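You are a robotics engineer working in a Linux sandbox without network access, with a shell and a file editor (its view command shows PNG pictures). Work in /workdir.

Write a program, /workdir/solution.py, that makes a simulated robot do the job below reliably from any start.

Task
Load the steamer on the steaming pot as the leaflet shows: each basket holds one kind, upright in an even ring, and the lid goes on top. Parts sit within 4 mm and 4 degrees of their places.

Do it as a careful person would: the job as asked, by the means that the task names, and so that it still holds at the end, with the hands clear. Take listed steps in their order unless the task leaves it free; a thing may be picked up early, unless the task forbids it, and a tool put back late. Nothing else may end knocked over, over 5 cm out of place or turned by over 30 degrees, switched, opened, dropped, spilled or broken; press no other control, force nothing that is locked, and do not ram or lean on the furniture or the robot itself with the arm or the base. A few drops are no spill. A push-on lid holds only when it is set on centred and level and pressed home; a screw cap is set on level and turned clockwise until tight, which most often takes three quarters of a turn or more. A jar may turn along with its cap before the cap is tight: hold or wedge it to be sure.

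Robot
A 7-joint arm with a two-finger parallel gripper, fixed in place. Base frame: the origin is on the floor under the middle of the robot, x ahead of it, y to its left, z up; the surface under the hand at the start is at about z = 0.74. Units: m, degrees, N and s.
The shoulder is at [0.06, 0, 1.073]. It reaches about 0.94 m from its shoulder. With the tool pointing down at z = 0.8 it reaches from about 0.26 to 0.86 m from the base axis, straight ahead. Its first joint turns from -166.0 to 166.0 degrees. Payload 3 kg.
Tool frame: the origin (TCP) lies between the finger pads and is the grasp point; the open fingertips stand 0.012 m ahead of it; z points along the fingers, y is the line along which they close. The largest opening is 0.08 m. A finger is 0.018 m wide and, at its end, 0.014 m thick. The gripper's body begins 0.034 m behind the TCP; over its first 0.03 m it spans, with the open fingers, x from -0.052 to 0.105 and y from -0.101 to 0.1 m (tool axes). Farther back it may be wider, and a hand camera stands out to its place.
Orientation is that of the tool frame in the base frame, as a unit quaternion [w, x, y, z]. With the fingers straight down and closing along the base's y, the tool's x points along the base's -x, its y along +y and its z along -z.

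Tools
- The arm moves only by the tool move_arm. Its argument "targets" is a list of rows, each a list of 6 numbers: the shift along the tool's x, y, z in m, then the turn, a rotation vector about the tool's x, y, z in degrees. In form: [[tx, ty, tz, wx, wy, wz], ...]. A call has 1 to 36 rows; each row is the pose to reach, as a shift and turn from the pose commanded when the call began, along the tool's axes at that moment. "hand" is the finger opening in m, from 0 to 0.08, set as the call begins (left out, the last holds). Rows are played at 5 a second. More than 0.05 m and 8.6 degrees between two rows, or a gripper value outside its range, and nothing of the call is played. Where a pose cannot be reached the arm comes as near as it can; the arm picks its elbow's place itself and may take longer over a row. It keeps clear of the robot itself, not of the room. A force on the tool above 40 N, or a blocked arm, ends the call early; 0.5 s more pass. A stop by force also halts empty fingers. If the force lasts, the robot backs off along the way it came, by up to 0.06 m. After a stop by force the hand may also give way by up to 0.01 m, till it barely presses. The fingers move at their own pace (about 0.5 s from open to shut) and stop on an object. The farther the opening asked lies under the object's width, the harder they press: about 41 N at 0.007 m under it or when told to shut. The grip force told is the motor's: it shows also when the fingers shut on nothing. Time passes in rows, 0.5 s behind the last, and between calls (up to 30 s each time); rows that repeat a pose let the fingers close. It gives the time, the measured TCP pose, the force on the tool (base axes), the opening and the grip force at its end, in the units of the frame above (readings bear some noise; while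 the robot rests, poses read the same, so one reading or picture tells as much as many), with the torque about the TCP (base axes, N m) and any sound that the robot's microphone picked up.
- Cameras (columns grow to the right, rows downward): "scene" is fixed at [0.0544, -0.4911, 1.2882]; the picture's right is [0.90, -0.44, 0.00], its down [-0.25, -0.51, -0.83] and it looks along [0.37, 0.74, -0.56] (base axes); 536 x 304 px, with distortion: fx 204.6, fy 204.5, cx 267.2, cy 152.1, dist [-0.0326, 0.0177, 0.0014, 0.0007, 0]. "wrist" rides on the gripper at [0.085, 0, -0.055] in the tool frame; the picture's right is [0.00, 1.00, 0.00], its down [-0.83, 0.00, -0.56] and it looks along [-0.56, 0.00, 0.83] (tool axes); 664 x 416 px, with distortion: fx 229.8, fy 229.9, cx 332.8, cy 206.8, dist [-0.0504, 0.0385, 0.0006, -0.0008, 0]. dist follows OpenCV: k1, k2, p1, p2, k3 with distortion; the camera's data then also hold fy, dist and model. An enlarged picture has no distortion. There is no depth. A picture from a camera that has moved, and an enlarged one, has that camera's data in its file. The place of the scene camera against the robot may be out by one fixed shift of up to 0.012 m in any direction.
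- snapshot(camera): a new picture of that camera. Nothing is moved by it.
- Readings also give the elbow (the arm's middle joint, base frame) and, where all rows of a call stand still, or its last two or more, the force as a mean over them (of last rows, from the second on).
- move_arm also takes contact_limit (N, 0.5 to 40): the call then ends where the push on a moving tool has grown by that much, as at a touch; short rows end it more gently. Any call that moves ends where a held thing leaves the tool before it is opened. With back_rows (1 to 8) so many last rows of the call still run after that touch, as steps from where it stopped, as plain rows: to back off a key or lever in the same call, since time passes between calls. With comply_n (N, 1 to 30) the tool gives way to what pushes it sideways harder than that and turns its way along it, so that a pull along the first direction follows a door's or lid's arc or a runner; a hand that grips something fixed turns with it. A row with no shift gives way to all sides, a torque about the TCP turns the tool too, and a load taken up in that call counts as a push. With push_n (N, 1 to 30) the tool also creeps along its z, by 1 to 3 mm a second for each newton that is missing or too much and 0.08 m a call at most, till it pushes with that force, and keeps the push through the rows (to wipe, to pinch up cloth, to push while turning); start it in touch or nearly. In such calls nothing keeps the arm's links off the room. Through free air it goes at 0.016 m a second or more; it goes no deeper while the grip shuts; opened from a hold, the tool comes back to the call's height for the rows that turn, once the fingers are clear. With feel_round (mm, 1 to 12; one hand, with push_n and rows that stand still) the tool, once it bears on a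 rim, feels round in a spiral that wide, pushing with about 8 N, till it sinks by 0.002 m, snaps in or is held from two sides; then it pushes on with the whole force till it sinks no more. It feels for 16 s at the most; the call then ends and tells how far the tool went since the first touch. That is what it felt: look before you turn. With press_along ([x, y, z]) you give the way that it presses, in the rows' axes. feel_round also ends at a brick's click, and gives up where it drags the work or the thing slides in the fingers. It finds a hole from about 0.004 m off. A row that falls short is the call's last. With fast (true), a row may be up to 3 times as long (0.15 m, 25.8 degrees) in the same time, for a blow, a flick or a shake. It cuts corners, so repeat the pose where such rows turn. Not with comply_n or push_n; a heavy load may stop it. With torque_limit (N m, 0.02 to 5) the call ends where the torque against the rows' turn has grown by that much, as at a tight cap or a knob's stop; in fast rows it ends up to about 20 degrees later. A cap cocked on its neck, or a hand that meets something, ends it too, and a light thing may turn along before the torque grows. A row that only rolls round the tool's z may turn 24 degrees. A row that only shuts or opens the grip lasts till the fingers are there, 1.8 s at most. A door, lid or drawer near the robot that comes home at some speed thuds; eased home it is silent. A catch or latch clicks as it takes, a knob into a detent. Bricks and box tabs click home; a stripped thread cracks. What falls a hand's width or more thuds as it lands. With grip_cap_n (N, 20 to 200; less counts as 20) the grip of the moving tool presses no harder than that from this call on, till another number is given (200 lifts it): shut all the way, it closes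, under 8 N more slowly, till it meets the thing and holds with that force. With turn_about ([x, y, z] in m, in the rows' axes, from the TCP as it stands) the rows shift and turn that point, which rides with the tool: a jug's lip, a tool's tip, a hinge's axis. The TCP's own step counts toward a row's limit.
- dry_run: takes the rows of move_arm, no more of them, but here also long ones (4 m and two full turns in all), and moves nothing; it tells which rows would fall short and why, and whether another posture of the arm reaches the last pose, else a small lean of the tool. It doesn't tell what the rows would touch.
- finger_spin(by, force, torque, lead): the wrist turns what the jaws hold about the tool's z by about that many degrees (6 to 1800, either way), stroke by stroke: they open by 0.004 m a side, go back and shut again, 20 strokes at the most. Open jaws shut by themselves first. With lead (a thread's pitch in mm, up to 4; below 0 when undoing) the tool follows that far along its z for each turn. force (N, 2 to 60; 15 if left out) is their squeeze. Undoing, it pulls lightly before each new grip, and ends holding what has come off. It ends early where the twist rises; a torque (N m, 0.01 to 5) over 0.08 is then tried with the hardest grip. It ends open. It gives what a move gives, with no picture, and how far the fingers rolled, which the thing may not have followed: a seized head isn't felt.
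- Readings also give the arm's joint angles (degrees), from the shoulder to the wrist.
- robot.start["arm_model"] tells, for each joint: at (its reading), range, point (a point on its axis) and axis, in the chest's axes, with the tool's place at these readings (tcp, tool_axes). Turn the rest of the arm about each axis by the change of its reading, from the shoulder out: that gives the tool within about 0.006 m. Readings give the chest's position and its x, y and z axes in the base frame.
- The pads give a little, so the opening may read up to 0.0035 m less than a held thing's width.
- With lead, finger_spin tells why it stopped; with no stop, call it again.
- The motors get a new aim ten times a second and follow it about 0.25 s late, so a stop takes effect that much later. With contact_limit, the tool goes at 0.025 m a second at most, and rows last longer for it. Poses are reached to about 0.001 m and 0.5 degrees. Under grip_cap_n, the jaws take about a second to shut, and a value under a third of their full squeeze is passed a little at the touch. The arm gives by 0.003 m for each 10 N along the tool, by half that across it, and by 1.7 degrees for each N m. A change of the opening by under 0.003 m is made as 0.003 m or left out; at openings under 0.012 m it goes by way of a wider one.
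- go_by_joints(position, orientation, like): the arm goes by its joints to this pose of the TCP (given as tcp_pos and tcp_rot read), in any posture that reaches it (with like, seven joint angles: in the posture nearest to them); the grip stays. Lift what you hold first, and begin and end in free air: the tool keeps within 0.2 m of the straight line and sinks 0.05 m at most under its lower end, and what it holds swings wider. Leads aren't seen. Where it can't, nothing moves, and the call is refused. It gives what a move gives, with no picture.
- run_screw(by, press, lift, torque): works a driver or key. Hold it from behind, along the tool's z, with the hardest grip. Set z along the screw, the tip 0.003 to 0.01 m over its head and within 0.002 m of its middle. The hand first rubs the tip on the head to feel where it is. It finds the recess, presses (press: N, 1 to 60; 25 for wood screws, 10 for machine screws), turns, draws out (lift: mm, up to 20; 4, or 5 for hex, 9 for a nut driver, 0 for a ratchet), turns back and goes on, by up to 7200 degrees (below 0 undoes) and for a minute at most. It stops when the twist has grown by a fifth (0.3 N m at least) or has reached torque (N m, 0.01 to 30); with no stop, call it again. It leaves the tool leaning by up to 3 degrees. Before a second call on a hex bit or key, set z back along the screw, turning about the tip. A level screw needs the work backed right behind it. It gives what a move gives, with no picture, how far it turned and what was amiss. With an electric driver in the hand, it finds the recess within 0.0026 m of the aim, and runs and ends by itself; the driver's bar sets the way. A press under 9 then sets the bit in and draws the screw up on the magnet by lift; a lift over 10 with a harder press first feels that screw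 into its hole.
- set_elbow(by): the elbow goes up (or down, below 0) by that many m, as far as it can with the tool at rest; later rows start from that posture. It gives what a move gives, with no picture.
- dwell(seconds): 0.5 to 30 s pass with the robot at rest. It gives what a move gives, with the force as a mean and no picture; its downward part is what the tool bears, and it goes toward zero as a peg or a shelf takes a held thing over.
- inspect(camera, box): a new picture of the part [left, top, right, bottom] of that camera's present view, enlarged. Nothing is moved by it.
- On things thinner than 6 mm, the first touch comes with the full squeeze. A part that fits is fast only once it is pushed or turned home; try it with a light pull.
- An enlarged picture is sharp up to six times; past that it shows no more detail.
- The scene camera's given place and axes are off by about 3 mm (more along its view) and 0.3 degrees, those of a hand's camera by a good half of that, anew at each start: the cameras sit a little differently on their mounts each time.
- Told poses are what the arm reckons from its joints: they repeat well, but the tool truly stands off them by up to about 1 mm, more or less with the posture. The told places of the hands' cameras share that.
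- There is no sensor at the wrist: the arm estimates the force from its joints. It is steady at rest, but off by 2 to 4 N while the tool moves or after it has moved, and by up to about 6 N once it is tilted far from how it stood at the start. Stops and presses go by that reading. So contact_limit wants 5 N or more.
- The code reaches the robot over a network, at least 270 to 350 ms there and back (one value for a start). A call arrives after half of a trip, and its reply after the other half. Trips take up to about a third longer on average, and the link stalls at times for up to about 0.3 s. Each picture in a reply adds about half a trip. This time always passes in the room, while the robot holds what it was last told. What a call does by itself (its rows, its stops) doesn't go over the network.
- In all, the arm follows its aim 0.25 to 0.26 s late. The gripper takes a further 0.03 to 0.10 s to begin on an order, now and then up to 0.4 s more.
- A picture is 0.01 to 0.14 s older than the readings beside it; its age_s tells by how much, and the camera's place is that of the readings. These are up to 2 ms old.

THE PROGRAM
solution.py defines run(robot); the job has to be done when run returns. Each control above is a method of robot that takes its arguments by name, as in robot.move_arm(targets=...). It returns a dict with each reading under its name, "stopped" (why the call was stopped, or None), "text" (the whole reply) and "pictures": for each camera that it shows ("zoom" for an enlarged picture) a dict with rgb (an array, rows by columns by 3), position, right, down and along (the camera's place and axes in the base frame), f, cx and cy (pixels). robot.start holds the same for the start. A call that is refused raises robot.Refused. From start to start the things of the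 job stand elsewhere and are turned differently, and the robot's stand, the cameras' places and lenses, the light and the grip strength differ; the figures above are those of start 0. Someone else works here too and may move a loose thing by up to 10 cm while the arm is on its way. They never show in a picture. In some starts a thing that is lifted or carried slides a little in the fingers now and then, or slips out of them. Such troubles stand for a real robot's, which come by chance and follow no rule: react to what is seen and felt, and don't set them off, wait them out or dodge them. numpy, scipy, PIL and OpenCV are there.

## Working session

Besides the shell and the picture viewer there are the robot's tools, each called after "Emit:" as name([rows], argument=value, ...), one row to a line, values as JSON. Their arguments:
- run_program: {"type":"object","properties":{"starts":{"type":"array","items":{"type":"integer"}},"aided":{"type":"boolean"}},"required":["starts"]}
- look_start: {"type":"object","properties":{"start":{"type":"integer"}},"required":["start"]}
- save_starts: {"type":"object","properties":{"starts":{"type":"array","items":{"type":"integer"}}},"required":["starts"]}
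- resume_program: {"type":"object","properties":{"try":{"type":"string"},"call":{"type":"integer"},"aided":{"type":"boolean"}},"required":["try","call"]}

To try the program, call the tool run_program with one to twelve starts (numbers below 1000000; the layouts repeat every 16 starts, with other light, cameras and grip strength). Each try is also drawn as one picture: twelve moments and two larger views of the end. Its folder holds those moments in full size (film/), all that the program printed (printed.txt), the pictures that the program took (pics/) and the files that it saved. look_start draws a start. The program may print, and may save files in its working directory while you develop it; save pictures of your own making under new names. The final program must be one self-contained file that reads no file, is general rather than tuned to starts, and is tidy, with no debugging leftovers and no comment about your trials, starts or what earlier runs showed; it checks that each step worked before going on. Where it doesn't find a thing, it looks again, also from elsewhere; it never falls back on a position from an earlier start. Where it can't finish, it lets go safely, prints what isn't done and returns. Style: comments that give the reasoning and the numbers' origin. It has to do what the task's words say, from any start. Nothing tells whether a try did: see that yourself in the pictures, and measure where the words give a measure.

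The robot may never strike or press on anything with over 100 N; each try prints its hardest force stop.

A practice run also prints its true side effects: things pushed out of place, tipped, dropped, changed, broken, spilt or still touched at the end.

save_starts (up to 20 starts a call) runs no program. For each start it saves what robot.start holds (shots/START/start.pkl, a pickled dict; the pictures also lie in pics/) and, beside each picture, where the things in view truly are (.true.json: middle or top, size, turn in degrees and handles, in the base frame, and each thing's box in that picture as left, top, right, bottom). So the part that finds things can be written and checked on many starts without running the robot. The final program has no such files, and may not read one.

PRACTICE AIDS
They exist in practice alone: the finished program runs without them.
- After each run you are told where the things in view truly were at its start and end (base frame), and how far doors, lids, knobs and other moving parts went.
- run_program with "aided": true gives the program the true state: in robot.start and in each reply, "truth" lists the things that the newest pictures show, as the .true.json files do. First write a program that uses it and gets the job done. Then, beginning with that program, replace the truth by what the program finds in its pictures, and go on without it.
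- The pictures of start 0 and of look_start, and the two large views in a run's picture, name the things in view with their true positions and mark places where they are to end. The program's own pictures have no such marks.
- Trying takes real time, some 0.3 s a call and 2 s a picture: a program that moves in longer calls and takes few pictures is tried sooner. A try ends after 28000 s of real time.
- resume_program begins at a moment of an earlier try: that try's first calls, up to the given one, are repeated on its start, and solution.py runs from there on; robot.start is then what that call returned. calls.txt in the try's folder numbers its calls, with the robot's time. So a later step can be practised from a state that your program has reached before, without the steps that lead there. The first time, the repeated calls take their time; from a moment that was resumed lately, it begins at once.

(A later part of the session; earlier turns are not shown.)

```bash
        self.take(part, plan[0], opening)
        self.travel(backed(plan[1], 0.6 * APPROACH))
        part = self.look_at_held()
        pose = self.seating_pose(part, self.arm.measured, seat, wrap(seat.turn - part.turn, 180) * basket)
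        self.arm.move(shifted(pose, 0.02 * UP))
        part = self.let_go(pose, opening)
        self.scene.loose.append(part)
        return part

    def add_to_stack(self, kind):
        """Set the next basket or the lid on the steamer, again if need be, till it sits true."""
        scene = self.scene
        seat = self.seat(kind)
        left = len(LAYERS) + 1 - len(scene.stack) if kind is BASKET else 1
        spare = self.candidates(kind, left)
        # If one is missing from the table, it was left on the steamer when something went wrong.
        part = min(spare, key=lambda thing: apart(thing.foot, seat.foot)) if len(spare) == left else replace(seat)
        for attempt in range(5):
            self.measure(part)
            # A third of the 4 mm and 4 degrees allowed, since the dumplings' errors come on top.
            slack = 1.3 if attempt < 3 else 2.5
            if (apart(part.foot, seat.foot) < slack * MM and abs(part.foot[2] - seat.foot[2]) < 2.5 * MM
                    and part.tilt < 2 and (kind is LID or abs(wrap(part.turn - seat.turn, 180)) < slack)):
                part.axis, part.turn = UP, seat.turn + wrap(part.turn - seat.turn, 180)
                scene.remove(part)
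                scene.stack.append(part)
                scene.loaded = []
                return
            part = self.move_onto(part, seat)
        raise Setback(f"the {kind.name} will not sit true")

    # -- the whole -----------------------------------------------------------------------------

    def free_hand(self):
        """Put down whatever the hand still holds, and draw back."""
        arm = self.arm
        if self.held and not self.feels(self.held.kind):
            self.held = None
        arm.follow([within_reach(backed(arm.pose, 0.6 * APPROACH))], step=0.015)
        if self.held and self.held.kind in DUMPLINGS:
            self.set_aside()
        elif self.held:
            self.travel(backed(self.source, APPROACH))
            self.let_go(self.source, self.arm.opening + 0.025)

    def steps(self):
        yield "making room round the pot", self.clear_round_pot
        for number, (kind, count) in enumerate(LAYERS, 1):
            yield f"basket {number}", partial(self.add_to_stack, BASKET)
            yield f"the ring of {count} {kind.name}s", partial(self.fill, kind, count)
        yield "the lid", partial(self.add_to_stack, LID)


def run(robot):
    job = Job(robot)
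    steps = list(job.steps())
    setbacks, surveyed = 0, False
    while steps and setbacks < 16:
        try:
            if not surveyed:
                job.free_hand()
                job.survey()
                surveyed = True
            steps[0][1]()
            steps.pop(0)
        except Setback as why:
            print(f"At {steps[0][0]}: {why}; looking again.")
            setbacks, surveyed = setbacks + 1, False
    if steps:
        with contextlib.suppress(Setback):
            job.free_hand()
        print("Not done: " + ", ".join(name for name, _ in steps) + ".")
    else:
        print("The steamer is loaded.")
E
python3 - <<'E'
s=open('/workdir/src/p1_head.py').read()
s=s.replace('import itertools\n','import contextlib\nimport itertools\n').replace('from functools import partial','from functools import lru_cache, partial')
s=s.replace('from scipy.spatial import cKDTree','from scipy.optimize import linear_sum_assignment\nfrom scipy.spatial import cKDTree')
s=s.replace('''    grip: float = 0.0       # opening that holds a dumpling with about 2 N
''','''    grip: float = 0.0       # opening that holds a dumpling with about 2 N; other parts get it all
    tipping: float = 0.0    # tilt from which a dumpling still rights itself, by its outline
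''')
s=s.replace('grip=37 * MM)','grip=37 * MM, tipping=72)').replace('grip=34 * MM)','grip=34 * MM, tipping=72)').replace('grip=28 * MM)','grip=28 * MM, tipping=32)')
open('/workdir/src/p1_head.py','w').write(s)
s=open('/workdir/src/p2_arm.py').read()
s=s.replace('''def subdivide(''','''@lru_cache(maxsize=64)
def hand_points(opening):
    return np.vstack(hand_pieces(opening))


def subdivide(''')
open('/workdir/src/p2_arm.py','w').write(s)
E
cat > work/dev.py <<'E'


# ---- development log ----
import time as _time, pickle as _pickle, traceback as _tb
_log=open('dev.txt','w',buffering=1); _T0=_time.time(); _state={}
np.set_printoptions(precision=1,suppress=True,linewidth=200)
def _say(*a): print('%6.1f'%_state['arm'].reading['time'] if 'arm' in _state else '', 'c%d p%d'%(_state.get('calls',0),_state.get('pics',0)),*a,file=_log)
def _t(t): return '%s %s tilt %.1f turn %.1f'%(t.kind.name[:6],t.foot*1e3,t.tilt,t.turn)
def _p(p): return str(np.r_[p[:3]*1e3,p[3:]])
def _truth(t):
    T=[x for x in _state.get('truth') or [] if x['name'].split()[-1]==t.kind.name.split()[-1] and (t.kind not in DUMPLINGS or t.kind.name.split()[0] in x['name'])]
    if not T: return ''
    c=t.at(t.kind.height/2); x=min(T,key=lambda x:np.linalg.norm(c-x['centre']))
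    return ' | err %s true tilt %s yaw %s'%((c-x['centre'])*1e3,x['tilt'],x['yaw']) if np.linalg.norm(c-x['centre'])<.05 else ''
def _wrap(cls,name,after):
    f=getattr(cls,name) if cls else globals()[name]
    def g(*a,**k):
        r=f(*a,**k); after(r,*a,**k); return r
    if cls: setattr(cls,name,g)
    else: globals()[name]=g
_wrap(Worker,'measure',lambda r,s,t,**k:_say('measure',_t(t),'ag %.2f'%_state['ag'],_truth(t)))
_wrap(Worker,'confirm',lambda r,s,t:_say(' confirm',r*1e3,'ag %.2f'%_state['ag']))
_wrap(None,'agreement',lambda r,*a:_state.update(ag=r))
_wrap(Worker,'look_at_held',lambda r,s:_say(' held: mid',s.held.middle*1e3,'axis',s.held.axis*57.3,_t(r),'ag %.2f'%_state['ag'],'F',s.arm.reading['grip_force'],_truth(r)))
_wrap(Worker,'take',lambda r,s,t,g,o:_say(' took',_p(g),'open %.0f gap %.1f F %.1f'%(o*1e3,s.arm.opening*1e3,s.arm.reading['grip_force']),'mid',s.held.middle*1e3,'J',s.arm.reading['joint angles']))
_wrap(Worker,'let_go',lambda r,s,p,o:_say(' let go',_p(p),_t(r),_truth(r)))
_wrap(Worker,'survey',lambda r,s:_say('SURVEY h %.1f mount'%(s.scene.height*1e3),s.camera.mount[:3]*1e3,_t(s.scene.stack[0]),_truth(s.scene.stack[0]),'\n   '+' '.join('%s(%.0f,%.0f)%.2f'%(t.kind.name[0],*t.foot[:2]*1e3,t.score) for t in s.scene.loose),len(s.scene.clutter.data)))
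def _ring(r,s,kind):
    b=s.scene.stack[-1]; n=dict(LAYERS)[kind]; P=b.at(BASKET_FLOOR)+RING_RADIUS*heading(b.turn+(np.arange(n)+.5)*360/n)
    _say('RING',' '.join('%s t%.0f'%((t.foot-min(P,key=lambda p:apart(p,t.foot)))*1e3,t.tilt) for t in s.scene.loaded))
_wrap(Job,'look_into_basket',_ring)
_wrap(Job,'add_to_stack',lambda r,s,k:_say('STACKED',(s.scene.stack[-1].foot-s.scene.stack[0].foot)*1e3,'turn %.1f'%(s.scene.stack[-1].turn-s.scene.stack[0].turn)))
def _fol(r,s,poses,**k):
    if r: _say('STOP',r,'goal',_p(poses[-1]),'at',_p(s.measured),s.reading['joint angles'],s.reading['force'],repr(s.reading['text'][:420]))
_wrap(Arm,'follow',_fol)
_wrap(Setback,'__init__',lambda r,s,*a:_say('SETBACK',*a,'ag %.2f'%_state.get('ag',0)))
_wrap(Arm,'__init__',lambda r,s,robot:_state.update(arm=s))
class _Robot:
    def __init__(s,r): s.r=r; s.start=r.start; s.Refused=r.Refused
    def __getattr__(s,n):
        def g(**k):
            r=getattr(s.r,n)(**k); _state['calls']=_state.get('calls',0)+1; _state['pics']=_state.get('pics',0)+(n in('snapshot','inspect'))
            if r.get('truth'): _state['truth']=r['truth']
            if 'sound' in r['text'].lower() or 'heard' in r['text'].lower(): _say('SOUND',repr(r['text'][-200:]))
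            return r
        return g
_run=run
def run(robot):
    try: _run(_Robot(robot))
    except Exception: _say(_tb.format_exc()); print(_tb.format_exc()[-600:])
    print('real %.0f'%(_time.time()-_T0))
E
cat > work/mk.sh <<'E'
cd /workdir; if [ "$1" = final ]; then cat src/p*.py > solution.py; else cat src/p*.py work/dev.py > solution.py; fi; python3 -m py_compile solution.py && wc -l solution.py; rm -rf __pycache__
E
sed -i 's/p.hide_hand(0.015)/p.blank(0.015,[])/; s/D=S.dumplings()/D=[d for k in DUMPLINGS for d in S.dumplings(k,sl)]/; s/\[round(float(x\[1\]),2) for x in S.discs(STEEL,.045)\]/[round(float(x[1]),2) for x in S.spots(.045,STEEL.likeness,.082,.3)]/' work/t9.py
sed -i 's/if apart(picture.origin, foot) < 0.35)/if apart(picture.origin, foot) < 0.6)/' src/p4_scene.py
sh work/mk.sh; python3 work/t9.py
```

```text
1745 solution.py
0 3.9s slate [268. 272.  20.] 90 leaf 200.0 -76.0 -4.7 pot 4 [0.75, 0.69, 0.33, 0.33] [('l', '-', 0.91), ('b', '10', 0.88), ('b', '3', 0.84), ('b', '37', 0.59)]
    w2/0.90 w4/0.87 w9/0.85 w3/0.77 g3/0.90 g3/0.89 g2/0.80 g7/0.77 y13/0.98 y9/0.86 y131/0.79 y7/0.68 y1/0.66
1 3.5s slate [268. 276.  20.] 90 leaf 177.0 -83.0 -2.3 pot 5 [0.76, 0.7, 0.34, 0.34] [('b', '5', 0.95), ('l', '-', 0.92), ('b', '7', 0.85)]
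    w3/0.87 w1/0.85 w3/0.84 w2/0.70 w582/0.49 g1/0.92 g2/0.90 g4/0.85 g6/0.81 y3/0.80 y78/0.79 y4/0.73 y2/0.60 y1/0.57
3 2.7s slate [277.19 268.7   20.  ] 45 leaf 197.0 -58.0 43.2 pot 4 [0.65, 0.4, 0.39] [('l', '-', 0.92), ('b', '4', 0.9), ('b', '6', 0.73)]
    w5/0.94 w7/0.89 w3/0.89 w0/0.83 g2/0.93 g2/0.88 g9/0.77 g11/0.77 y3/0.92 y4/0.89 y108/0.87 y4/0.57 y3/0.51
5 3.2s slate [277.19 265.87  20.  ] 45 leaf 205.0 -36.0 46.5 pot 4 [0.78, 0.72, 0.33, 0.32] [('b', '4', 0.93), ('l', '-', 0.91), ('b', '8', 0.91)]
    w1/0.89 w3/0.87 w6/0.86 w6/0.77 g1/0.94 g2/0.92 g2/0.90 g5/0.80 y8/0.99 y1/0.80 y163/0.73 y6/0.72 y2/0.65
6 2.8s slate [274.36 265.87  20.  ] 45 leaf 211.0 -71.0 45.8 pot 4 [0.7, 0.51, 0.39, 0.31] [('b', '3', 0.97), ('l', '-', 0.91), ('b', '4', 0.74), ('b', '19', 0.51)]
    w2/0.87 w6/0.84 w1/0.78 w3/0.64 g2/0.90 g1/0.89 g7/0.74 g2/0.71 y2/0.77 y10/0.76 y4/0.73 y12/0.72 y4/0.57
9 2.9s slate [277.19 268.7   20.  ] 45 leaf 173.0 91.0 50.4 pot 6 [0.77, 0.67, 0.34, 0.33, 0.31] [('b', '1', 0.91), ('l', '-', 0.9), ('b', '1', 0.81)]
    w1/0.87 w7/0.87 w2/0.87 w2/0.81 g5/0.82 g4/0.77 g7/0.74 g10/0.70 y4/0.78 y2/0.77 y2/0.74 y0/0.71 y72/0.55
10 2.7s slate [274.36 265.87  20.  ] 45 leaf 140.0 -65.0 42.3 pot 5 [0.66, 0.37, 0.32, 0.32, 0.31] [('b', '3', 0.97), ('l', '-', 0.9), ('b', '5', 0.77)]
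    w5/0.90 w2/0.89 w4/0.88 w3/0.87 g5/0.79 g13/0.75 g2/0.75 g4/0.74 y15/0.95 y3/0.80 y119/0.66 y6/0.62
14 3.2s slate [277.19 268.7   20.  ] 45 leaf 150.0 -58.0 49.0 pot 4 [0.67, 0.66, 0.36, 0.32] [('b', '1', 0.97), ('b', '6', 0.94), ('l', '-', 0.91), ('b', '22', 0.52)]
    w0/0.90 w1/0.87 w6/0.83 w6/0.79 g1/0.94 g3/0.76 g2/0.76 g1/0.75 y9/0.98 y6/0.95 y1/0.87 y127/0.79 y2/0.73
```

```bash
cd /workdir && ls && wc -l src/* work/dev.py && cat work/mk.sh && cat src/p1_head.py
```

```text
pics
runs
shots
solution.py
src
start0
work
  312 src/p1_head.py
  160 src/p2_arm.py
  350 src/p3_see.py
  286 src/p4_scene.py
  586 src/p5_job.py
   51 work/dev.py
 1745 total
cd /workdir; if [ "$1" = final ]; then cat src/p*.py > solution.py; else cat src/p*.py work/dev.py > solution.py; fi; python3 -m py_compile solution.py && wc -l solution.py; rm -rf __pycache__
"""Load the bamboo steamer on the steaming pot as its leaflet shows.

The leaflet's steps: a basket on the pot, 4 white buns, a basket, 4 green dumplings, a basket,
5 yellow dumplings, the lid.

All parts are solids of revolution, so one method measures them all: edges in the wrist camera's
pictures are planes that touch the part, and the part's pose is fitted to these planes.  Each part
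is measured before it is gripped, again in the hand just above its place, and again once it is
let go; what does not sit right is taken up and set again.

Lengths are in m and angles in degrees.  A tool pose is [x, y, z, yaw, pitch, roll]: all angles
zero is fingers down with the camera on the -x side, and a positive pitch raises the camera.
"""
import contextlib
import itertools
from dataclasses import dataclass, replace
from functools import lru_cache, partial

import cv2
import numpy as np
from scipy.optimize import linear_sum_assignment
from scipy.spatial import cKDTree
from scipy.spatial.transform import Rotation
from scipy.stats import qmc

MM = 0.001
UP = np.array([0.0, 0.0, 1.0])


class Setback(Exception):
    """A step did not work out; the job looks again and goes on from what it then sees."""


# ---------------------------------------------------------------------------------------------
# The parts
# ---------------------------------------------------------------------------------------------

@dataclass(frozen=True)
class Colour:
    """A material's (log red/green, log blue/green), which runs along a line as the light varies."""
    start: tuple
    end: tuple
    spread: float
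    darkest: float = 0.0    # least log brightness; it tells neutral things from black ones

    def likeness(self, seen):
        """From 0 to 1, for samples of (log brightness, log red/green, log blue/green)."""
        line = np.subtract(self.end, self.start)
        off = seen[..., 1:] - self.start
        off = off - np.clip(off @ line / (line @ line), 0, 1)[..., None] * line
        like = 1 / (1 + ((off ** 2).sum(axis=-1) / self.spread ** 2) ** 2)
        return np.nan_to_num(like * np.clip((seen[..., 0] - self.darkest) / 0.3, 0, 1))


# Colours as the wrist camera shows them once its cast is taken out against the blue table top.
TABLE_HUE = (-0.19, 0.18)
TABLE = Colour((-0.15, 0.14), (-0.28, 0.27), 0.06)
SLATE = Colour((-0.02, 0.04), (-0.07, 0.09), 0.05)
STEEL = Colour((-0.02, 0.05), (0.05, 0.0), 0.08, darkest=4.0)
DOUGH = Colour((-0.02, 0.02), (0.08, -0.12), 0.08, darkest=4.3)
BAMBOO = Colour((0.14, -0.26), (0.36, -0.60), 0.10)
FILLING = Colour((0.14, -0.52), (0.32, -0.33), 0.10)


@dataclass(frozen=True, eq=False)
class Kind:
    """Shape and colour of a part, which is a solid of revolution about its axis."""
    name: str
    colour: Colour
    radius: float
    height: float
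    solid: np.ndarray       # rings (inner and outer radius, bottom, top) that the hand must avoid
    outline: tuple = ()     # a dumpling's convex pieces, as (radius, height) nodes
    rims: tuple = ()        # circles (radius, height, +1 for an outer edge or -1 for an inner one)
    waist: float = 0.0      # height of a dumpling's widest part
    grip: float = 0.0       # opening that holds a dumpling with about 2 N; other parts get it all
    tipping: float = 0.0    # tilt from which a dumpling still rights itself, by its outline


def mm(*rows):
    return np.array(rows, float) * MM


# Sizes are measured on enlarged pictures of the parts.  Soft food keeps a dent from 7 N on; the
# grips press with a third of that, which is still several times a dumpling's weight.
BUN = (mm((15.6, 0), (19.4, 3.2), (21, 8.3), (20.1, 15.4), (17.2, 20.5), (11.6, 25.7), (5.7, 28.6)),
       mm((5.6, 29), (4, 32)))
WHITE = Kind("white bun", DOUGH, 21 * MM, 32 * MM, mm((0, 21, 0, 21), (0, 13, 0, 32)),
             outline=BUN, waist=11 * MM, grip=37 * MM, tipping=72)
GREEN = Kind("green dumpling", Colour((-0.29, -0.55), (-0.24, -0.90), 0.15), 19 * MM, 29 * MM,
             WHITE.solid * 19 / 21, outline=tuple(piece * 19 / 21 for piece in BUN),
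             waist=10.5 * MM, grip=34 * MM, tipping=72)
YELLOW = Kind("yellow dumpling", Colour((0.15, -0.70), (0.26, -1.35), 0.10), 15.5 * MM, 31 * MM,
              mm((0, 15.5, 0, 31)),
              outline=(mm((12.3, 0), (15.1, 4), (15.6, 12.5), (15.1, 17.7), (13.8, 23)),
                       mm((14, 22.8), (15.6, 27.9), (0, 31))),
              waist=12 * MM, grip=28 * MM, tipping=32)
POT = Kind("pot", STEEL, 82 * MM, 60 * MM, mm((0, 76, 0, 60), (0, 82, 54, 60)),
           rims=((81.6 * MM, 59.5 * MM, 1),))
BASKET = Kind("basket", BAMBOO, 79 * MM, 56 * MM, mm((73, 79, 0, 56), (0, 79, 0, 12)),
              rims=((72.4 * MM, 56 * MM, -1), (79 * MM, 56 * MM, 1)))
LID = Kind("lid", BAMBOO, 81 * MM, 58 * MM, mm((0, 81, 0, 26), (0, 55, 0, 34), (0, 14, 0, 58)),
           rims=((80.5 * MM, 22 * MM, 1),))
DUMPLINGS = (WHITE, GREEN, YELLOW)

FOOT_DEPTH = 8 * MM         # the foot ring of a basket or the lid sinks this far into its seat
BASKET_FLOOR = 12 * MM      # top of the slats over the basket's foot
BASKET_INNER = 73 * MM
SLAT_PITCH = 14 * MM
HANDLE_HEIGHT = 42 * MM
HANDLE_HALF_LENGTH = 22 * MM
SLATE_THICKNESS = 10 * MM
TABLE_HEIGHT = 0.74         # as told; the pot's rim gives the exact figure
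UPRIGHT = 12.0              # a dumpling on level ground either stands or leans far more than this

# From the leaflet's drawings, scaled by the basket's width: the slats run along the pot's handle
# bars, and piece i of n stands 41 mm from the middle, (i + 1/2) / n of a turn from the slats.
LAYERS = ((WHITE, 4), (GREEN, 4), (YELLOW, 5))
RING_RADIUS = 41 * MM


@dataclass(eq=False)
class Thing:
    """A part and where it is: the middle of its underside, its axis and its slats' direction."""
    kind: Kind
    foot: np.ndarray
    axis: np.ndarray
    turn: float = 0.0
    score: float = 1.0      # how plainly it showed in the survey

    def at(self, height):
        return self.foot + height * self.axis

    @property
    def middle(self):
        return self.at(0.45 * self.kind.height)

    @property
    def tilt(self):
        return angle_between(self.axis, UP)

    def extent(self, direction):
        """How far a dumpling reaches from its foot along a unit direction."""
        return support(np.vstack(self.kind.outline), direction @ self.axis)

    def circle(self, radius, height, count):
        """Points of a circle about the axis, and the outward direction at each."""
        first, second = across(self.axis)
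        outward = heading(np.arange(count) * 360 / count)[:, :2] @ [first, second]
        return self.at(height) + radius * outward, outward

    def nudged(self, change):
        """The same part, shifted by three numbers and tipped about its middle by two more."""
        first, second = across(self.axis)
        axis = unit(self.axis + change[3] * first + change[4] * second)
        return replace(self, axis=axis, foot=self.middle + change[:3] - 0.45 * self.kind.height * axis)

    def distance(self, points):
        """How far points lie from the part; below zero inside it."""
        height = (points - self.foot) @ self.axis
        radius = np.linalg.norm(points - self.foot - height[..., None] * self.axis, axis=-1)
        return np.min([beyond(np.maximum(radius - outer, inner - radius if inner else -1),
                              np.maximum(height - top, bottom - height))
                       for inner, outer, bottom, top in self.kind.solid], axis=0)

    def hull(self, margin=0.0):
        """Points round the part's outside."""
        return np.vstack([self.circle(outer + margin, height, 24)[0]
                          for _, outer, bottom, top in self.kind.solid
                          for height in (bottom, top + margin)])

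    def moved(self, shift=0.0, rotation=np.eye(3)):
        """The same part after the rigid motion p -> rotation p + shift."""
        return replace(self, foot=rotation @ self.foot + shift, axis=rotation @ self.axis)


# ---------------------------------------------------------------------------------------------
# Geometry
# ---------------------------------------------------------------------------------------------

DOWN = np.diag([-1.0, 1.0, -1.0])
SHOULDER = np.array([0.06, 0.0, 1.073])


def unit(v):
    return v / np.linalg.norm(v, axis=-1, keepdims=True)


def heading(degrees):
    """Level unit vector(s) at that angle from the base's x."""
    a = np.radians(degrees)
    return np.stack([np.cos(a), np.sin(a), np.zeros_like(a)], axis=-1)


def bearing(v):
    return np.degrees(np.arctan2(v[1], v[0]))


def azimuth(point):
    return bearing(point[:3] - SHOULDER)


def wrap(degrees, period=360.0):
    return (degrees + period / 2) % period - period / 2


def apart(a, b):
    """Level distance between two points."""
    return float(np.hypot(a[0] - b[0], a[1] - b[1]))


def angle_between(a, b):
    return float(np.degrees(np.arccos(np.clip(a @ b, -1.0, 1.0))))


def across(axis):
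    """Two unit vectors at right angles to the axis and to each other."""
    first = unit(np.cross(axis, np.eye(3)[np.argmin(np.abs(axis))]))
    return first, np.cross(axis, first)


def beyond(*excesses):
    """Distance from a box, given how far a point lies past it along each of its axes."""
    return (np.sqrt(sum(np.maximum(excess, 0) ** 2 for excess in excesses))
            + np.minimum(np.max(excesses, axis=0), 0))


def support(outline, cosine):
    """Reach of a convex solid of revolution along directions with that cosine to its axis."""
    cosine = np.asarray(cosine)[..., None]
    sine = np.sqrt(np.maximum(1.0 - cosine ** 2, 0.0))
    return (outline[:, 0] * sine + outline[:, 1] * cosine).max(axis=-1)


def axes_of(pose):
    """Tool axes (as columns) of one pose or of an array of poses."""
    return Rotation.from_euler("ZYX", np.asarray(pose)[..., 3:], degrees=True).as_matrix() @ DOWN


def make_pose(position, yaw, pitch=0.0, roll=0.0):
    return np.array([*position, yaw, pitch, roll], float)


def pose_from(position, axes, near_yaw):
    yaw, pitch, roll = Rotation.from_matrix(axes @ DOWN).as_euler("ZYX", degrees=True)
    return make_pose(position, near_yaw + wrap(yaw - near_yaw), pitch, roll)


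def shifted(pose, shift):
    return pose + np.r_[shift, 0.0, 0.0, 0.0]


def into_tool(thing, pose):
    axes = axes_of(pose)
    return thing.moved(-axes.T @ pose[:3], axes.T)


def out_of_tool(thing, pose):
    return thing.moved(pose[:3], axes_of(pose))


def spread_points(count, dimensions):
    """Evenly scattered points in the cube from -1 to 1, the first of them its middle."""
    points = 2 * qmc.Halton(dimensions, scramble=False).random(count) - 1
    points[0] = 0.0
    return points


def search(score, centre, spans, count=600, rounds=4):
    """The best of ever narrower scatters about a centre; score takes all trials at once."""
    centre, spans = np.array(centre, float), np.array(spans, float)
    scatter = spread_points(count, len(centre))
    for _ in range(rounds):
        trials = centre + spans * scatter
        centre = trials[np.argmax(score(trials))]
        spans = spans * min(0.5, 3 * count ** (-1 / len(centre)))
    return centre


def least_squares(residuals, start, scale, rounds=12):
    """Gauss-Newton with Cauchy weights, so that stray edges count for little.

    residuals(x) gives the measured misfits (softened beyond scale) and the prior ones (not
    softened, in units of their spread).  Gives the best x and its cost.
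    """
    def both(x):
        measured, prior = residuals(x)
        return np.r_[measured / scale, prior], len(measured)

    def cost(r, n):
        return np.log1p(r[:n] ** 2).sum() + (r[n:] ** 2).sum()

    x = np.array(start, float)
    r, n = both(x)
    for _ in range(rounds):
        weight = np.r_[1 / (1 + r[:n] ** 2), np.ones(len(r) - n)]
        slope = np.stack([(both(x + 1e-5 * e)[0] - r) / 1e-5 for e in np.eye(len(x))], axis=1)
        normal = slope.T @ (weight[:, None] * slope)
        step = -np.linalg.solve(normal + 1e-4 * np.diag(np.diag(normal)) + 1e-6 * np.eye(len(x)),
                                slope.T @ (weight * r))
        for share in (1.5, 1.0, 0.4, 0.1):
            trial = both(x + share * step)[0]
            if cost(trial, n) < cost(r, n):
                break
        gain = cost(r, n) - cost(trial, n)
        if gain > 0:
            x, r = x + share * step, trial
        if gain < 0.01:
            break
    return x, cost(r, n)
```

```bash
cd /workdir && cat src/p2_arm.py src/p3_see.py
```

```text
# ---------------------------------------------------------------------------------------------
# The arm
# ---------------------------------------------------------------------------------------------

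# Joint 7 lets the tool's yaw run from 111 degrees under the arm's azimuth to 217 over it; the
# elbow's swing uses up to 20 of these.
YAW_RANGE = (-92.0, 198.0)
# The wrist's middle lies 0.207 m behind the TCP and 0.088 m toward the elbow.  Its distance from
# the shoulder runs from 0.20 m (arm folded) to 0.719 m (arm stretched).
WRIST_BACK, WRIST_SIDE = 0.207, 0.088
WRIST_REACH = (0.215, 0.712)


def yaws_at(position, yaw, period=360.0):
    """The values of that yaw, give or take whole periods, that joint 7 allows at a position."""
    first = azimuth(position) + YAW_RANGE[0]
    return np.arange(first + (yaw - first) % period, azimuth(position) + YAW_RANGE[1], period)


def block(x, y, z, spacing):
    """Points over the faces of a box with these ranges, all in mm."""
    sides = [np.linspace(low, high, int(np.ceil((high - low) / spacing)) + 1) for low, high in (x, y, z)]
    points = np.stack(np.meshgrid(*sides), axis=-1).reshape(-1, 3)
    return points[((points == points.min(axis=0)) | (points == points.max(axis=0))).any(axis=1)] * MM


def hand_pieces(opening):
    """Points over the hand in tool axes, from the task's figures and from pictures of it."""
    tip = block((-9.5, 9.5), (0, 14), (-5, 12), 7)
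    root = block((-10.5, 10.5), (0, 14), (-35, -5), 7)
    root[:, 1] += np.interp(root[:, 2], mm(-21, -5), mm(12, 0))     # it bends outward
    fingers = [(piece + [0, opening / 2, 0]) * [1, side, 1] for piece in (tip, root) for side in (-1, 1)]
    neck = np.vstack([Thing(POT, np.zeros(3), UP).circle(50 * MM, z, 12)[0]
                      for z in mm(-110, -140, -170, -200, -230, -260)])
    return [*fingers, block((-21, 21), (-103, 103), (-100, -35), 14),
            block((-53, -25), (-25, 25), (-90, -40), 14),
            block((25, 112), (-20, 20), (-85, -42), 14), neck]


@lru_cache(maxsize=64)
def hand_points(opening):
    return np.vstack(hand_pieces(opening))


def subdivide(poses, step, turn):
    """Poses along the straight legs between the given ones, without the first."""
    path = []
    for a, b in zip(poses, poses[1:]):
        change = np.abs(b - a)
        count = max(np.linalg.norm(change[:3]) / step, change[3:].sum() / turn)
        count = int(np.ceil(count - 1e-6))
        path += [a + (b - a) * (i + 1) / count for i in range(count)]
    return path


class Arm:
    """Moves the tool along poses and knows which poses the joints allow."""

    def __init__(self, robot):
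        self.robot = robot
        self.reading = robot.start
        self.model = {key: np.array(value) for key, value in robot.start["arm_model"].items()}
        self.chest = np.array(robot.start["chest position"])
        self.pose = np.zeros(6)
        self.pose = self.measured

    @property
    def measured(self):
        w, x, y, z = self.reading["tcp_rot"]
        axes = Rotation.from_quat([x, y, z, w]).as_matrix()
        return pose_from(self.reading["tcp_pos"], axes, self.pose[3])

    @property
    def opening(self):
        return self.reading["finger_gap"]

    def follow(self, poses, step=0.035, **options):
        """Go through the poses, by that step in each row.  Gives why a call stopped, or None."""
        path = subdivide([self.pose, *poses], step, 8.0) or [self.pose]
        while path:
            # 20 rows of 8 degrees keep each row's rotation vector short of the wrap at 180.
            rows, path = path[:20], path[20:]
            axes = axes_of(self.pose)
            turns = Rotation.from_matrix(axes.T @ axes_of(rows)).as_rotvec(degrees=True)
            shifts = (np.array(rows)[:, :3] - self.pose[:3]) @ axes
            self.reading = self.robot.move_arm(targets=np.c_[shifts, turns].tolist(), **options)
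            self.pose = rows[-1]
            error = np.abs(self.measured - self.pose)
            # Poses are reached to 1 mm and 0.5 degrees; much more means the row fell short.
            if self.reading["stopped"] or error[:3].max() > 2.5 * MM or error[3:].max() > 1.5:
                self.pose = self.measured
                return self.reading["stopped"] or "fell short"
        return None

    def move(self, *poses, **options):
        """As follow, for moves that have to arrive."""
        why = self.follow(poses, **options)
        if why:
            raise Setback(f"the arm stopped: {why}")

    def hand(self, opening):
        self.reading = self.robot.move_arm(targets=[[0.0] * 6],
                                           hand=float(np.clip(opening, 0.0, 0.08)))

    def raise_elbow(self):
        """Sweeps round the base leave the elbow swung out; bring it back up before work."""
        if abs(self.reading["joint angles"][2]) > 35:
            self.reading = self.robot.set_elbow(by=0.1)

    def forward(self, joints):
        """TCP, tool axes, and each joint's point and axis, at these joint angles."""
        model = self.model
        turns = Rotation.from_rotvec(model["axis"] * (joints - model["at"])[:, None],
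                                     degrees=True).as_matrix()
        rotation, shift = np.eye(3), self.chest
        points, axes = [], []
        for turn, point, axis in zip(turns, model["point"], model["axis"]):
            points.append(rotation @ point + shift)
            axes.append(rotation @ axis)
            rotation = rotation @ turn
            shift = points[-1] - rotation @ point
        return (rotation @ model["tcp"] + shift, rotation @ model["tool_axes"].T,
                np.array(points), np.array(axes))

    def posture(self, pose):
        """The joints' points with the elbow up at that pose, or None where it is out of reach."""
        goal = axes_of(pose)
        flange = pose[:3] - WRIST_BACK * goal[:, 2]
        if np.linalg.norm(flange - SHOULDER) > WRIST_REACH[1] + WRIST_SIDE:
            return None
        joints = np.array([azimuth(flange), 15.0, 0.0, 120.0, 0.0, 45.0, azimuth(flange) - pose[3]])
        mobility = np.array([1.0, 1.0, 0.15, 1.0, 1.0, 1.0, 1.0])     # the elbow swings last
        for _ in range(25):
            tcp, axes, points, joint_axes = self.forward(joints)
            error = np.r_[pose[:3] - tcp, 0.3 * Rotation.from_matrix(goal @ axes.T).as_rotvec()]
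            if np.abs(error).max() < 0.5 * MM:
                limits = self.model["range"]
                free = np.minimum(joints - limits[:, 0], limits[:, 1] - joints)
                reach = np.linalg.norm(points[5] - SHOULDER)
                allowed = (WRIST_REACH[0] < reach < WRIST_REACH[1] and free[3] > 1.5
                           and np.delete(free, 3).min() > 8 and abs(joints[4]) < 110)
                return points if allowed else None
            slope = np.vstack([np.cross(joint_axes, tcp - points).T, 0.3 * joint_axes.T]) * mobility
            step = mobility * (slope.T @ np.linalg.solve(slope @ slope.T + 2e-4 * np.eye(6), error))
            joints = joints + np.degrees(step) * min(1.0, 0.5 / np.abs(step).max())
        return None


def within_reach(pose):
    """The pose, shifted toward or away from the base just enough for an easy reach."""
    outward = heading(azimuth(pose))
    finger = axes_of(pose)[:, 2]
    wrist = pose[:3] - WRIST_BACK * finger - WRIST_SIDE * unit(outward - (outward @ finger) * finger)
    rise, out = wrist[2] - SHOULDER[2], (wrist - SHOULDER) @ outward
    # However high the wrist is, it stays 0.22 m out, so that the hand clears the upper arm.
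    nearest = max(np.sqrt(max((WRIST_REACH[0] + 0.03) ** 2 - rise ** 2, 0.0)), 0.22)
    farthest = np.sqrt(max((WRIST_REACH[1] - 0.015) ** 2 - rise ** 2, 0.0))
    return shifted(pose, outward * (np.clip(out, nearest, farthest) - out))


# ---------------------------------------------------------------------------------------------
# Measuring parts in pictures
# ---------------------------------------------------------------------------------------------

def log_colours(rgb):
    """(log brightness, log red/green, log blue/green); adding 8 keeps the grain of black quiet."""
    smooth = cv2.GaussianBlur(np.asarray(rgb, np.float32), (0, 0), 0.7) + 8
    logs = np.log(smooth)
    return np.dstack([np.log(smooth.mean(axis=2)), logs[..., 0] - logs[..., 1],
                      logs[..., 2] - logs[..., 1]])


def look_up(image, pixels):
    """Interpolated values at (column, row) places of any array shape; NaN outside the image."""
    flat = np.clip(pixels.reshape(-1, 2), -9, 9999).astype(np.float32)
    grid = np.pad(flat, ((0, -len(flat) % 1024), (0, 0))).reshape(-1, 1024, 2)
    values = cv2.remap(image, grid, None, cv2.INTER_LINEAR, borderValue=(np.nan,) * 3)
    return values.reshape(-1, *image.shape[2:])[:len(flat)].reshape(*pixels.shape[:-1],
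                                                                    *image.shape[2:])


class Picture:
    """A picture of the wrist camera, with the place from which it was taken."""

    def __init__(self, data, pose):
        self.pose = pose
        self.colours = log_colours(data["rgb"])
        self.told_origin = np.array(data["position"], float)
        left, _, right = np.linalg.svd([data["right"], data["down"], data["along"]])
        self.told_axes = left @ right
        self.origin, self.axes = self.told_origin, self.told_axes
        self.focal = np.array([data["f"], data.get("fy", data["f"])])
        self.centre = np.array([data["cx"], data["cy"]])
        self.lens = data.get("dist", np.zeros(5))

    def remount(self, mount):
        """Allow for the camera sitting off its told place: a shift and a turn in tool axes."""
        tool = axes_of(self.pose)
        self.origin = self.told_origin + tool @ mount[:3]
        self.axes = self.told_axes @ Rotation.from_rotvec(tool @ mount[3:]).as_matrix().T

    def project(self, points):
        local = (points - self.origin) @ self.axes.T
        flat = np.clip(local[..., :2] / np.maximum(local[..., 2:], 1e-4), -3, 3)
        k1, k2, p1, p2, k3 = self.lens
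        x, y = flat[..., 0], flat[..., 1]
        r2 = np.minimum(x * x + y * y, 3.5)         # a little more than in the picture's corners
        gain = 1 + r2 * (k1 + r2 * (k2 + r2 * k3))
        bent = np.stack([x * gain + 2 * p1 * x * y + p2 * (r2 + 2 * x * x),
                         y * gain + 2 * p2 * x * y + p1 * (r2 + 2 * y * y)], axis=-1)
        return self.centre + self.focal * bent

    def sample(self, points):
        return look_up(self.colours, self.project(points))

    def covered_by(self, hulls):
        """The pixels that convex bodies cover; each is given by points round it."""
        mask = np.zeros(self.colours.shape[:2], np.uint8)
        for points in hulls:
            cv2.fillConvexPoly(mask, cv2.convexHull(self.project(points).astype(np.int32)), 1)
        return mask

    def blank(self, opening, things):
        """Leave out some things, and the fingers and the gripper's front, which are white."""
        hand = [self.pose[:3] + piece[piece[:, 2] > -45 * MM] @ axes_of(self.pose).T
                for piece in hand_pieces(opening)[:5]]
        hidden = cv2.dilate(self.covered_by(hand), np.ones((15, 15)))
        self.colours[hidden + self.covered_by([thing.hull(3 * MM) for thing in things]) > 0] = np.nan


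def edge_strength(colour, face, beyond):
    """Contrast from a face of that colour to what lies beyond.  Rims and buns face the light, so
    only a fall in brightness counts."""
    change = np.nan_to_num(face - beyond)
    change[..., 0] = 0.5 * np.maximum(change[..., 0], 0)
    return np.linalg.norm(change, axis=-1) * colour.likeness(face)


def find_edges(picture, colour, starts, directions, length):
    """Up to three edges along each line that runs out from a face of that colour.

    Gives their places, for the lines that have any; a line's best edge fills its unused slots.
    """
    along = np.arange(0, length, 0.25 * MM)
    points = starts[:, None] + along[:, None] * directions[:, None]
    seen = picture.sample(points)
    strength = edge_strength(colour, seen[:, :-5], seen[:, 5:])
    strength = cv2.GaussianBlur(strength, (5, 1), 1.0)
    peaks = np.where(strength == cv2.dilate(strength, np.ones((1, 7))), strength, 0)
    peaks[:, [0, -1]] = 0
    order = np.argsort(-peaks, axis=1)[:, :3]
    heights = np.take_along_axis(peaks, order, axis=1)
    # The grain alone gives strengths of up to 0.03.
    order = np.where(heights > np.maximum(0.04, 0.35 * heights[:, :1]), order, order[:, :1])
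    found = heights[:, 0] > 0.04
    places = starts[:, None] + (along[order] + 0.625 * MM)[..., None] * directions[:, None]
    return places[found], found


def nearest(misfits):
    """For each line, the misfit of the edge that suits best."""
    return np.take_along_axis(misfits, np.abs(misfits).argmin(axis=1)[:, None], axis=1)[:, 0]


class Silhouette:
    """The edges round a dumpling in one picture, on a plane that faces the camera."""
    LINES = 72
    NORMALS = heading(np.arange(0, 360, 3.0))[:, :2].T
    RING = heading(np.arange(0, 360, 10.0))[:, :2]

    def __init__(self, picture, guess):
        self.origin, self.lines = picture.origin, self.LINES
        self.distance = np.linalg.norm(guess.middle - self.origin)
        self.sight = unit(guess.middle - self.origin)
        self.plane = np.array(across(self.sight))
        outward = heading(np.arange(self.LINES) * 360 / self.LINES)[:, :2] @ self.plane
        radius = guess.kind.radius
        places, _ = find_edges(picture, guess.kind.colour, guess.middle + 0.25 * radius * outward,
                               outward, 1.1 * radius + 10 * MM)
        self.reach = self.flatten(places) @ self.NORMALS

    def flatten(self, points):
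        rays = points - self.origin
        return rays @ self.plane.T * (self.distance / (rays @ self.sight))[..., None]

    def misfits(self, thing):
        """How far outside the dumpling's outline the edges lie."""
        ring = self.RING @ across(thing.axis)
        gaps = []
        for piece in thing.kind.outline:
            points = thing.foot + piece[:, 1, None, None] * thing.axis + piece[:, 0, None, None] * ring
            outline = (self.flatten(points.reshape(-1, 3)) @ self.NORMALS).max(axis=0)
            gaps.append((self.reach - outline).max(axis=-1))
        return nearest(np.min(gaps, axis=0))


class Rim:
    """The edges along one circle of the pot, a basket or the lid in one picture."""
    LINES = 120

    def __init__(self, picture, guess, rim, width):
        self.picture, self.rim = picture, rim
        points, outward, normals = self.lines_of(picture, guess, rim, self.LINES)
        self.lines = int(np.isfinite(picture.sample(points)[:, 0]).sum())
        places, found = find_edges(picture, guess.kind.colour, points - width * normals, normals,
                                   2 * width)
        self.rays = (places - picture.origin) @ picture.axes.T
        self.shortening = np.abs((outward * normals).sum(axis=1))[found, None]

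    @staticmethod
    def lines_of(picture, thing, rim, count):
        """Points of the circle, and the directions off its face as the camera sees them."""
        radius, height, side = rim
        points, outward = thing.circle(radius, height, count)
        normals = unit(np.cross(np.cross(thing.axis, outward), points - picture.origin))
        return points, outward, side * normals * np.sign((normals * outward).sum(axis=1))[:, None]

    def misfits(self, thing):
        """How far outside the circle the edges lie, square to the line of sight."""
        radius, height, _ = self.rim
        rays = self.rays @ self.picture.axes
        start = self.picture.origin - thing.at(height)
        hits = start - rays * ((start @ thing.axis) / (rays @ thing.axis))[..., None]
        return nearest((np.linalg.norm(hits, axis=-1) - radius) * self.shortening)


def fit(edge_sets, guess, prior, scale):
    """The pose that suits the edges and the prior misfits best, and its cost."""
    def residuals(change):
        thing = guess.nudged(change)
        return np.concatenate([edges.misfits(thing) for edges in edge_sets]), prior(thing)

    change, cost = least_squares(residuals, np.zeros(5), scale)
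    return guess.nudged(change), cost


def agreement(edge_sets, thing):
    """The share of lines with an edge within 1 mm of where the part has it, in the worst view."""
    return min((np.abs(edges.misfits(thing)) < 1 * MM).sum() / max(edges.lines, 1)
               for edges in edge_sets)


def near(guess, shift, tip):
    """Prior misfits for a pose within about that shift and that many degrees of a guess."""
    return lambda thing: np.r_[(thing.middle - guess.middle) / shift,
                               (thing.axis - guess.axis) / np.radians(tip)]


def fit_dumpling(pictures, guess, prior):
    """Follow a dumpling from a guess that is out by up to half its radius."""
    thing = guess
    for scale in (3 * MM, 1.2 * MM, 0.5 * MM):
        edge_sets = [Silhouette(picture, thing) for picture in pictures]
        thing, _ = fit(edge_sets, thing, prior, scale)
    return thing, agreement(edge_sets, thing)


def centred(pictures, guess, spans):
    """The guess, shifted by up to these spans to where the dumpling's colour ends all round it."""
    kind = guess.kind

    def score(middles):
        total = 0.0
        for picture in pictures:
            out = kind.radius * Silhouette.RING[::2] @ across(unit(guess.middle - picture.origin))
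            outside = picture.sample(middles[:, None] + 1.4 * out)
            strength = [edge_strength(kind.colour, picture.sample(middles[:, None] + share * out), outside)
                        for share in (0.55, 0.8)]
            total = total + np.minimum(strength, 0.3).mean(axis=(0, 2))
        return total

    return guess.moved(search(score, guess.middle, spans, rounds=2) - guess.middle)


def wrong_way_up(pictures, thing):
    """The open dumpling's outline is nearly the same both ways up, but its filling shows on top."""
    if thing.kind is not YELLOW:
        return 0.0
    wrong = 0.0
    for picture in pictures:
        facing = unit(picture.origin - thing.middle) @ thing.axis
        height, colour = (28 * MM, FILLING) if facing > 0 else (0.0, YELLOW.colour)
        like = colour.likeness(picture.sample(thing.circle(6 * MM, height, 12)[0])).mean()
        wrong += np.clip(2 * abs(facing), 0, 1) * (1 - like)
    return wrong


def find_dumpling(pictures, guess):
    """A dumpling's pose in two or more pictures, whichever way it lies."""
    standing = Thing(guess.kind, guess.middle - 0.45 * guess.kind.height * UP, UP)
    standing = centred(pictures, standing, mm(18, 18, 8))
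    standing, _ = fit_dumpling(pictures, standing, near(standing, 10 * MM, 0.3))
    edge_sets = [Silhouette(picture, standing) for picture in pictures]

    def cost(thing, scale):
        misfits = np.concatenate([edges.misfits(thing) for edges in edge_sets])
        return np.log1p((misfits / scale) ** 2).mean() + 0.5 * wrong_way_up(pictures, thing)

    heights, turns = spread_points(200, 2).T
    axes = heading(180 * turns) * np.sqrt(1 - heights ** 2)[:, None] + heights[:, None] * UP
    trials = [Thing(guess.kind, standing.middle - 0.45 * guess.kind.height * axis, axis)
              for axis in axes]
    starts = []
    for trial in sorted(trials, key=lambda thing: cost(thing, 1.5 * MM)):
        if len(starts) < 5 and all(angle_between(trial.axis, s.axis) > 35 for s in starts):
            starts.append(trial)
    fits = [fit(edge_sets, start, near(start, 10 * MM, 60), 0.7 * MM)[0] for start in starts]
    best = min(fits, key=lambda thing: cost(thing, 0.5 * MM))
    if best.tilt < UPRIGHT or cost(standing, 0.5 * MM) < cost(best, 0.5 * MM) + 0.05:
        return standing, agreement(edge_sets, standing)
    return fit_dumpling(pictures, best, near(best, 10 * MM, 60))


def find_round(pictures, guess, shift, tip):
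    """The pose of the pot, a basket or the lid, within that shift (x, y, z) and tip of a guess."""
    kind = guess.kind
    lines = [(picture, *Rim.lines_of(picture, guess, rim, 40))
             for picture in pictures for rim in kind.rims]
    tips = np.array(across(guess.axis))

    def score(changes):
        # The same small motions as in nudged, for all trials at once.
        turns = np.cross(guess.axis, changes[:, 3:] @ tips)[:, None]
        total = 0.0
        for picture, points, _, normals in lines:
            moved = points + changes[:, None, :3] + np.cross(turns, points - guess.middle)
            strength = edge_strength(kind.colour, picture.sample(moved - 1.5 * MM * normals),
                                     picture.sample(moved + 1.5 * MM * normals))
            total = total + np.minimum(strength, 0.25).mean(axis=1)
        return total

    thing = guess.nudged(search(score, np.zeros(5), np.r_[shift, np.radians([tip, tip])], 2500))
    for width, scale in ((4 * MM, 1 * MM), (2.5 * MM, 0.4 * MM)):
        edge_sets = [Rim(picture, thing, rim, width) for picture in pictures for rim in kind.rims]
        thing, _ = fit(edge_sets, thing, near(guess, np.asarray(shift) / 4, tip / 4), scale)
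    return thing, agreement(edge_sets, thing)


def slat_direction(pictures, basket):
    """The bearing of a basket's slats (either way along them), and how plainly they show."""
    grid = np.mgrid[-56:57, -56:57].reshape(2, -1).T * MM
    grid = grid[np.linalg.norm(grid, axis=1) < 56 * MM]
    level = unit(np.eye(3)[:2] - basket.axis[:2, None] * basket.axis)
    points = basket.at(BASKET_FLOOR) + grid @ level
    views = []
    for picture in pictures:
        rays = picture.origin - points
        at_rim = points + rays * ((BASKET.height - BASKET_FLOOR) / (rays @ basket.axis))[:, None]
        brightness = picture.sample(points)[:, 0]
        seen = np.isfinite(brightness) & (
            np.linalg.norm(at_rim - basket.at(BASKET.height), axis=1) < BASKET_INNER - 3 * MM)
        if seen.any():
            views.append((grid[seen], brightness[seen] - brightness[seen].mean()))

    def stripes(turns):
        waves = 2j * np.pi / SLAT_PITCH * heading(turns[:, 0] + 90)[:, :2].T
        return sum((np.abs(shade @ np.exp(where @ waves)) + np.abs(shade @ np.exp(2 * where @ waves)))
                   / len(grid) for where, shade in views) + 0 * turns[:, 0]

    turn = search(stripes, [0.0], [90.0], count=64, rounds=3)
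    return turn[0], stripes(turn[None])[0] / len(pictures)


def handle_direction(pictures, pot):
    """The bearing of the pot's handle bars: each is a U whose legs stand out square to it."""
    legs = [(side * HANDLE_HALF_LENGTH, out) for side in (-1, 1) for out in mm(88, 91, 94, 97)]
    legs = np.array(legs + [(-x, -y) for x, y in legs])

    def on_steel(turns):
        along, out = heading(turns), heading(turns + 90)
        points = pot.at(HANDLE_HEIGHT) + legs[:, :1] * along + legs[:, 1:] * out
        total = 0.0
        for picture in pictures:
            for side in (-1, 1):        # the bars are 6.5 mm thick
                strength = edge_strength(STEEL, picture.sample(points + side * 2.2 * MM * along),
                                         picture.sample(points + side * 4.4 * MM * along))
                total = total + np.minimum(strength, 0.3).mean(axis=1)
        return total

    return search(on_steel, [0.0], [90.0], count=512, rounds=2)[0]


def calibrate(pictures, pot):
    """The camera's error on its mount and the pot's place, from views of its rim from all sides.

    The mount is out by about 1.7 mm and 0.17 degrees, and the table is within about 2 mm of its
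    told height.  The edges of one picture share the arm's own error, so the priors weigh more
    than these spreads alone would make them.
    """
    mount = np.zeros(6)
    for picture in pictures:
        picture.remount(mount)
    edge_sets = [Rim(picture, find_round([picture], pot, mm(12, 12, 4), 0.2)[0], POT.rims[0], 3 * MM)
                 for picture in pictures]

    def residuals(x):
        for picture in pictures:
            picture.remount(x[3:])
        thing = pot.moved(x[:3])
        prior = np.r_[(thing.foot[2] - TABLE_HEIGHT) / (2 * MM), x[3:6] / (1.7 * MM),
                      x[6:] / np.radians(0.17)]
        return np.concatenate([edges.misfits(thing) for edges in edge_sets]), 3 * prior

    x = np.zeros(9)
    for scale in (3 * MM, 0.6 * MM):
        x, _ = least_squares(residuals, x, scale, rounds=25)
    residuals(x)
    return x[3:], pot.moved(x[:3]), agreement(edge_sets, pot.moved(x[:3]))
```

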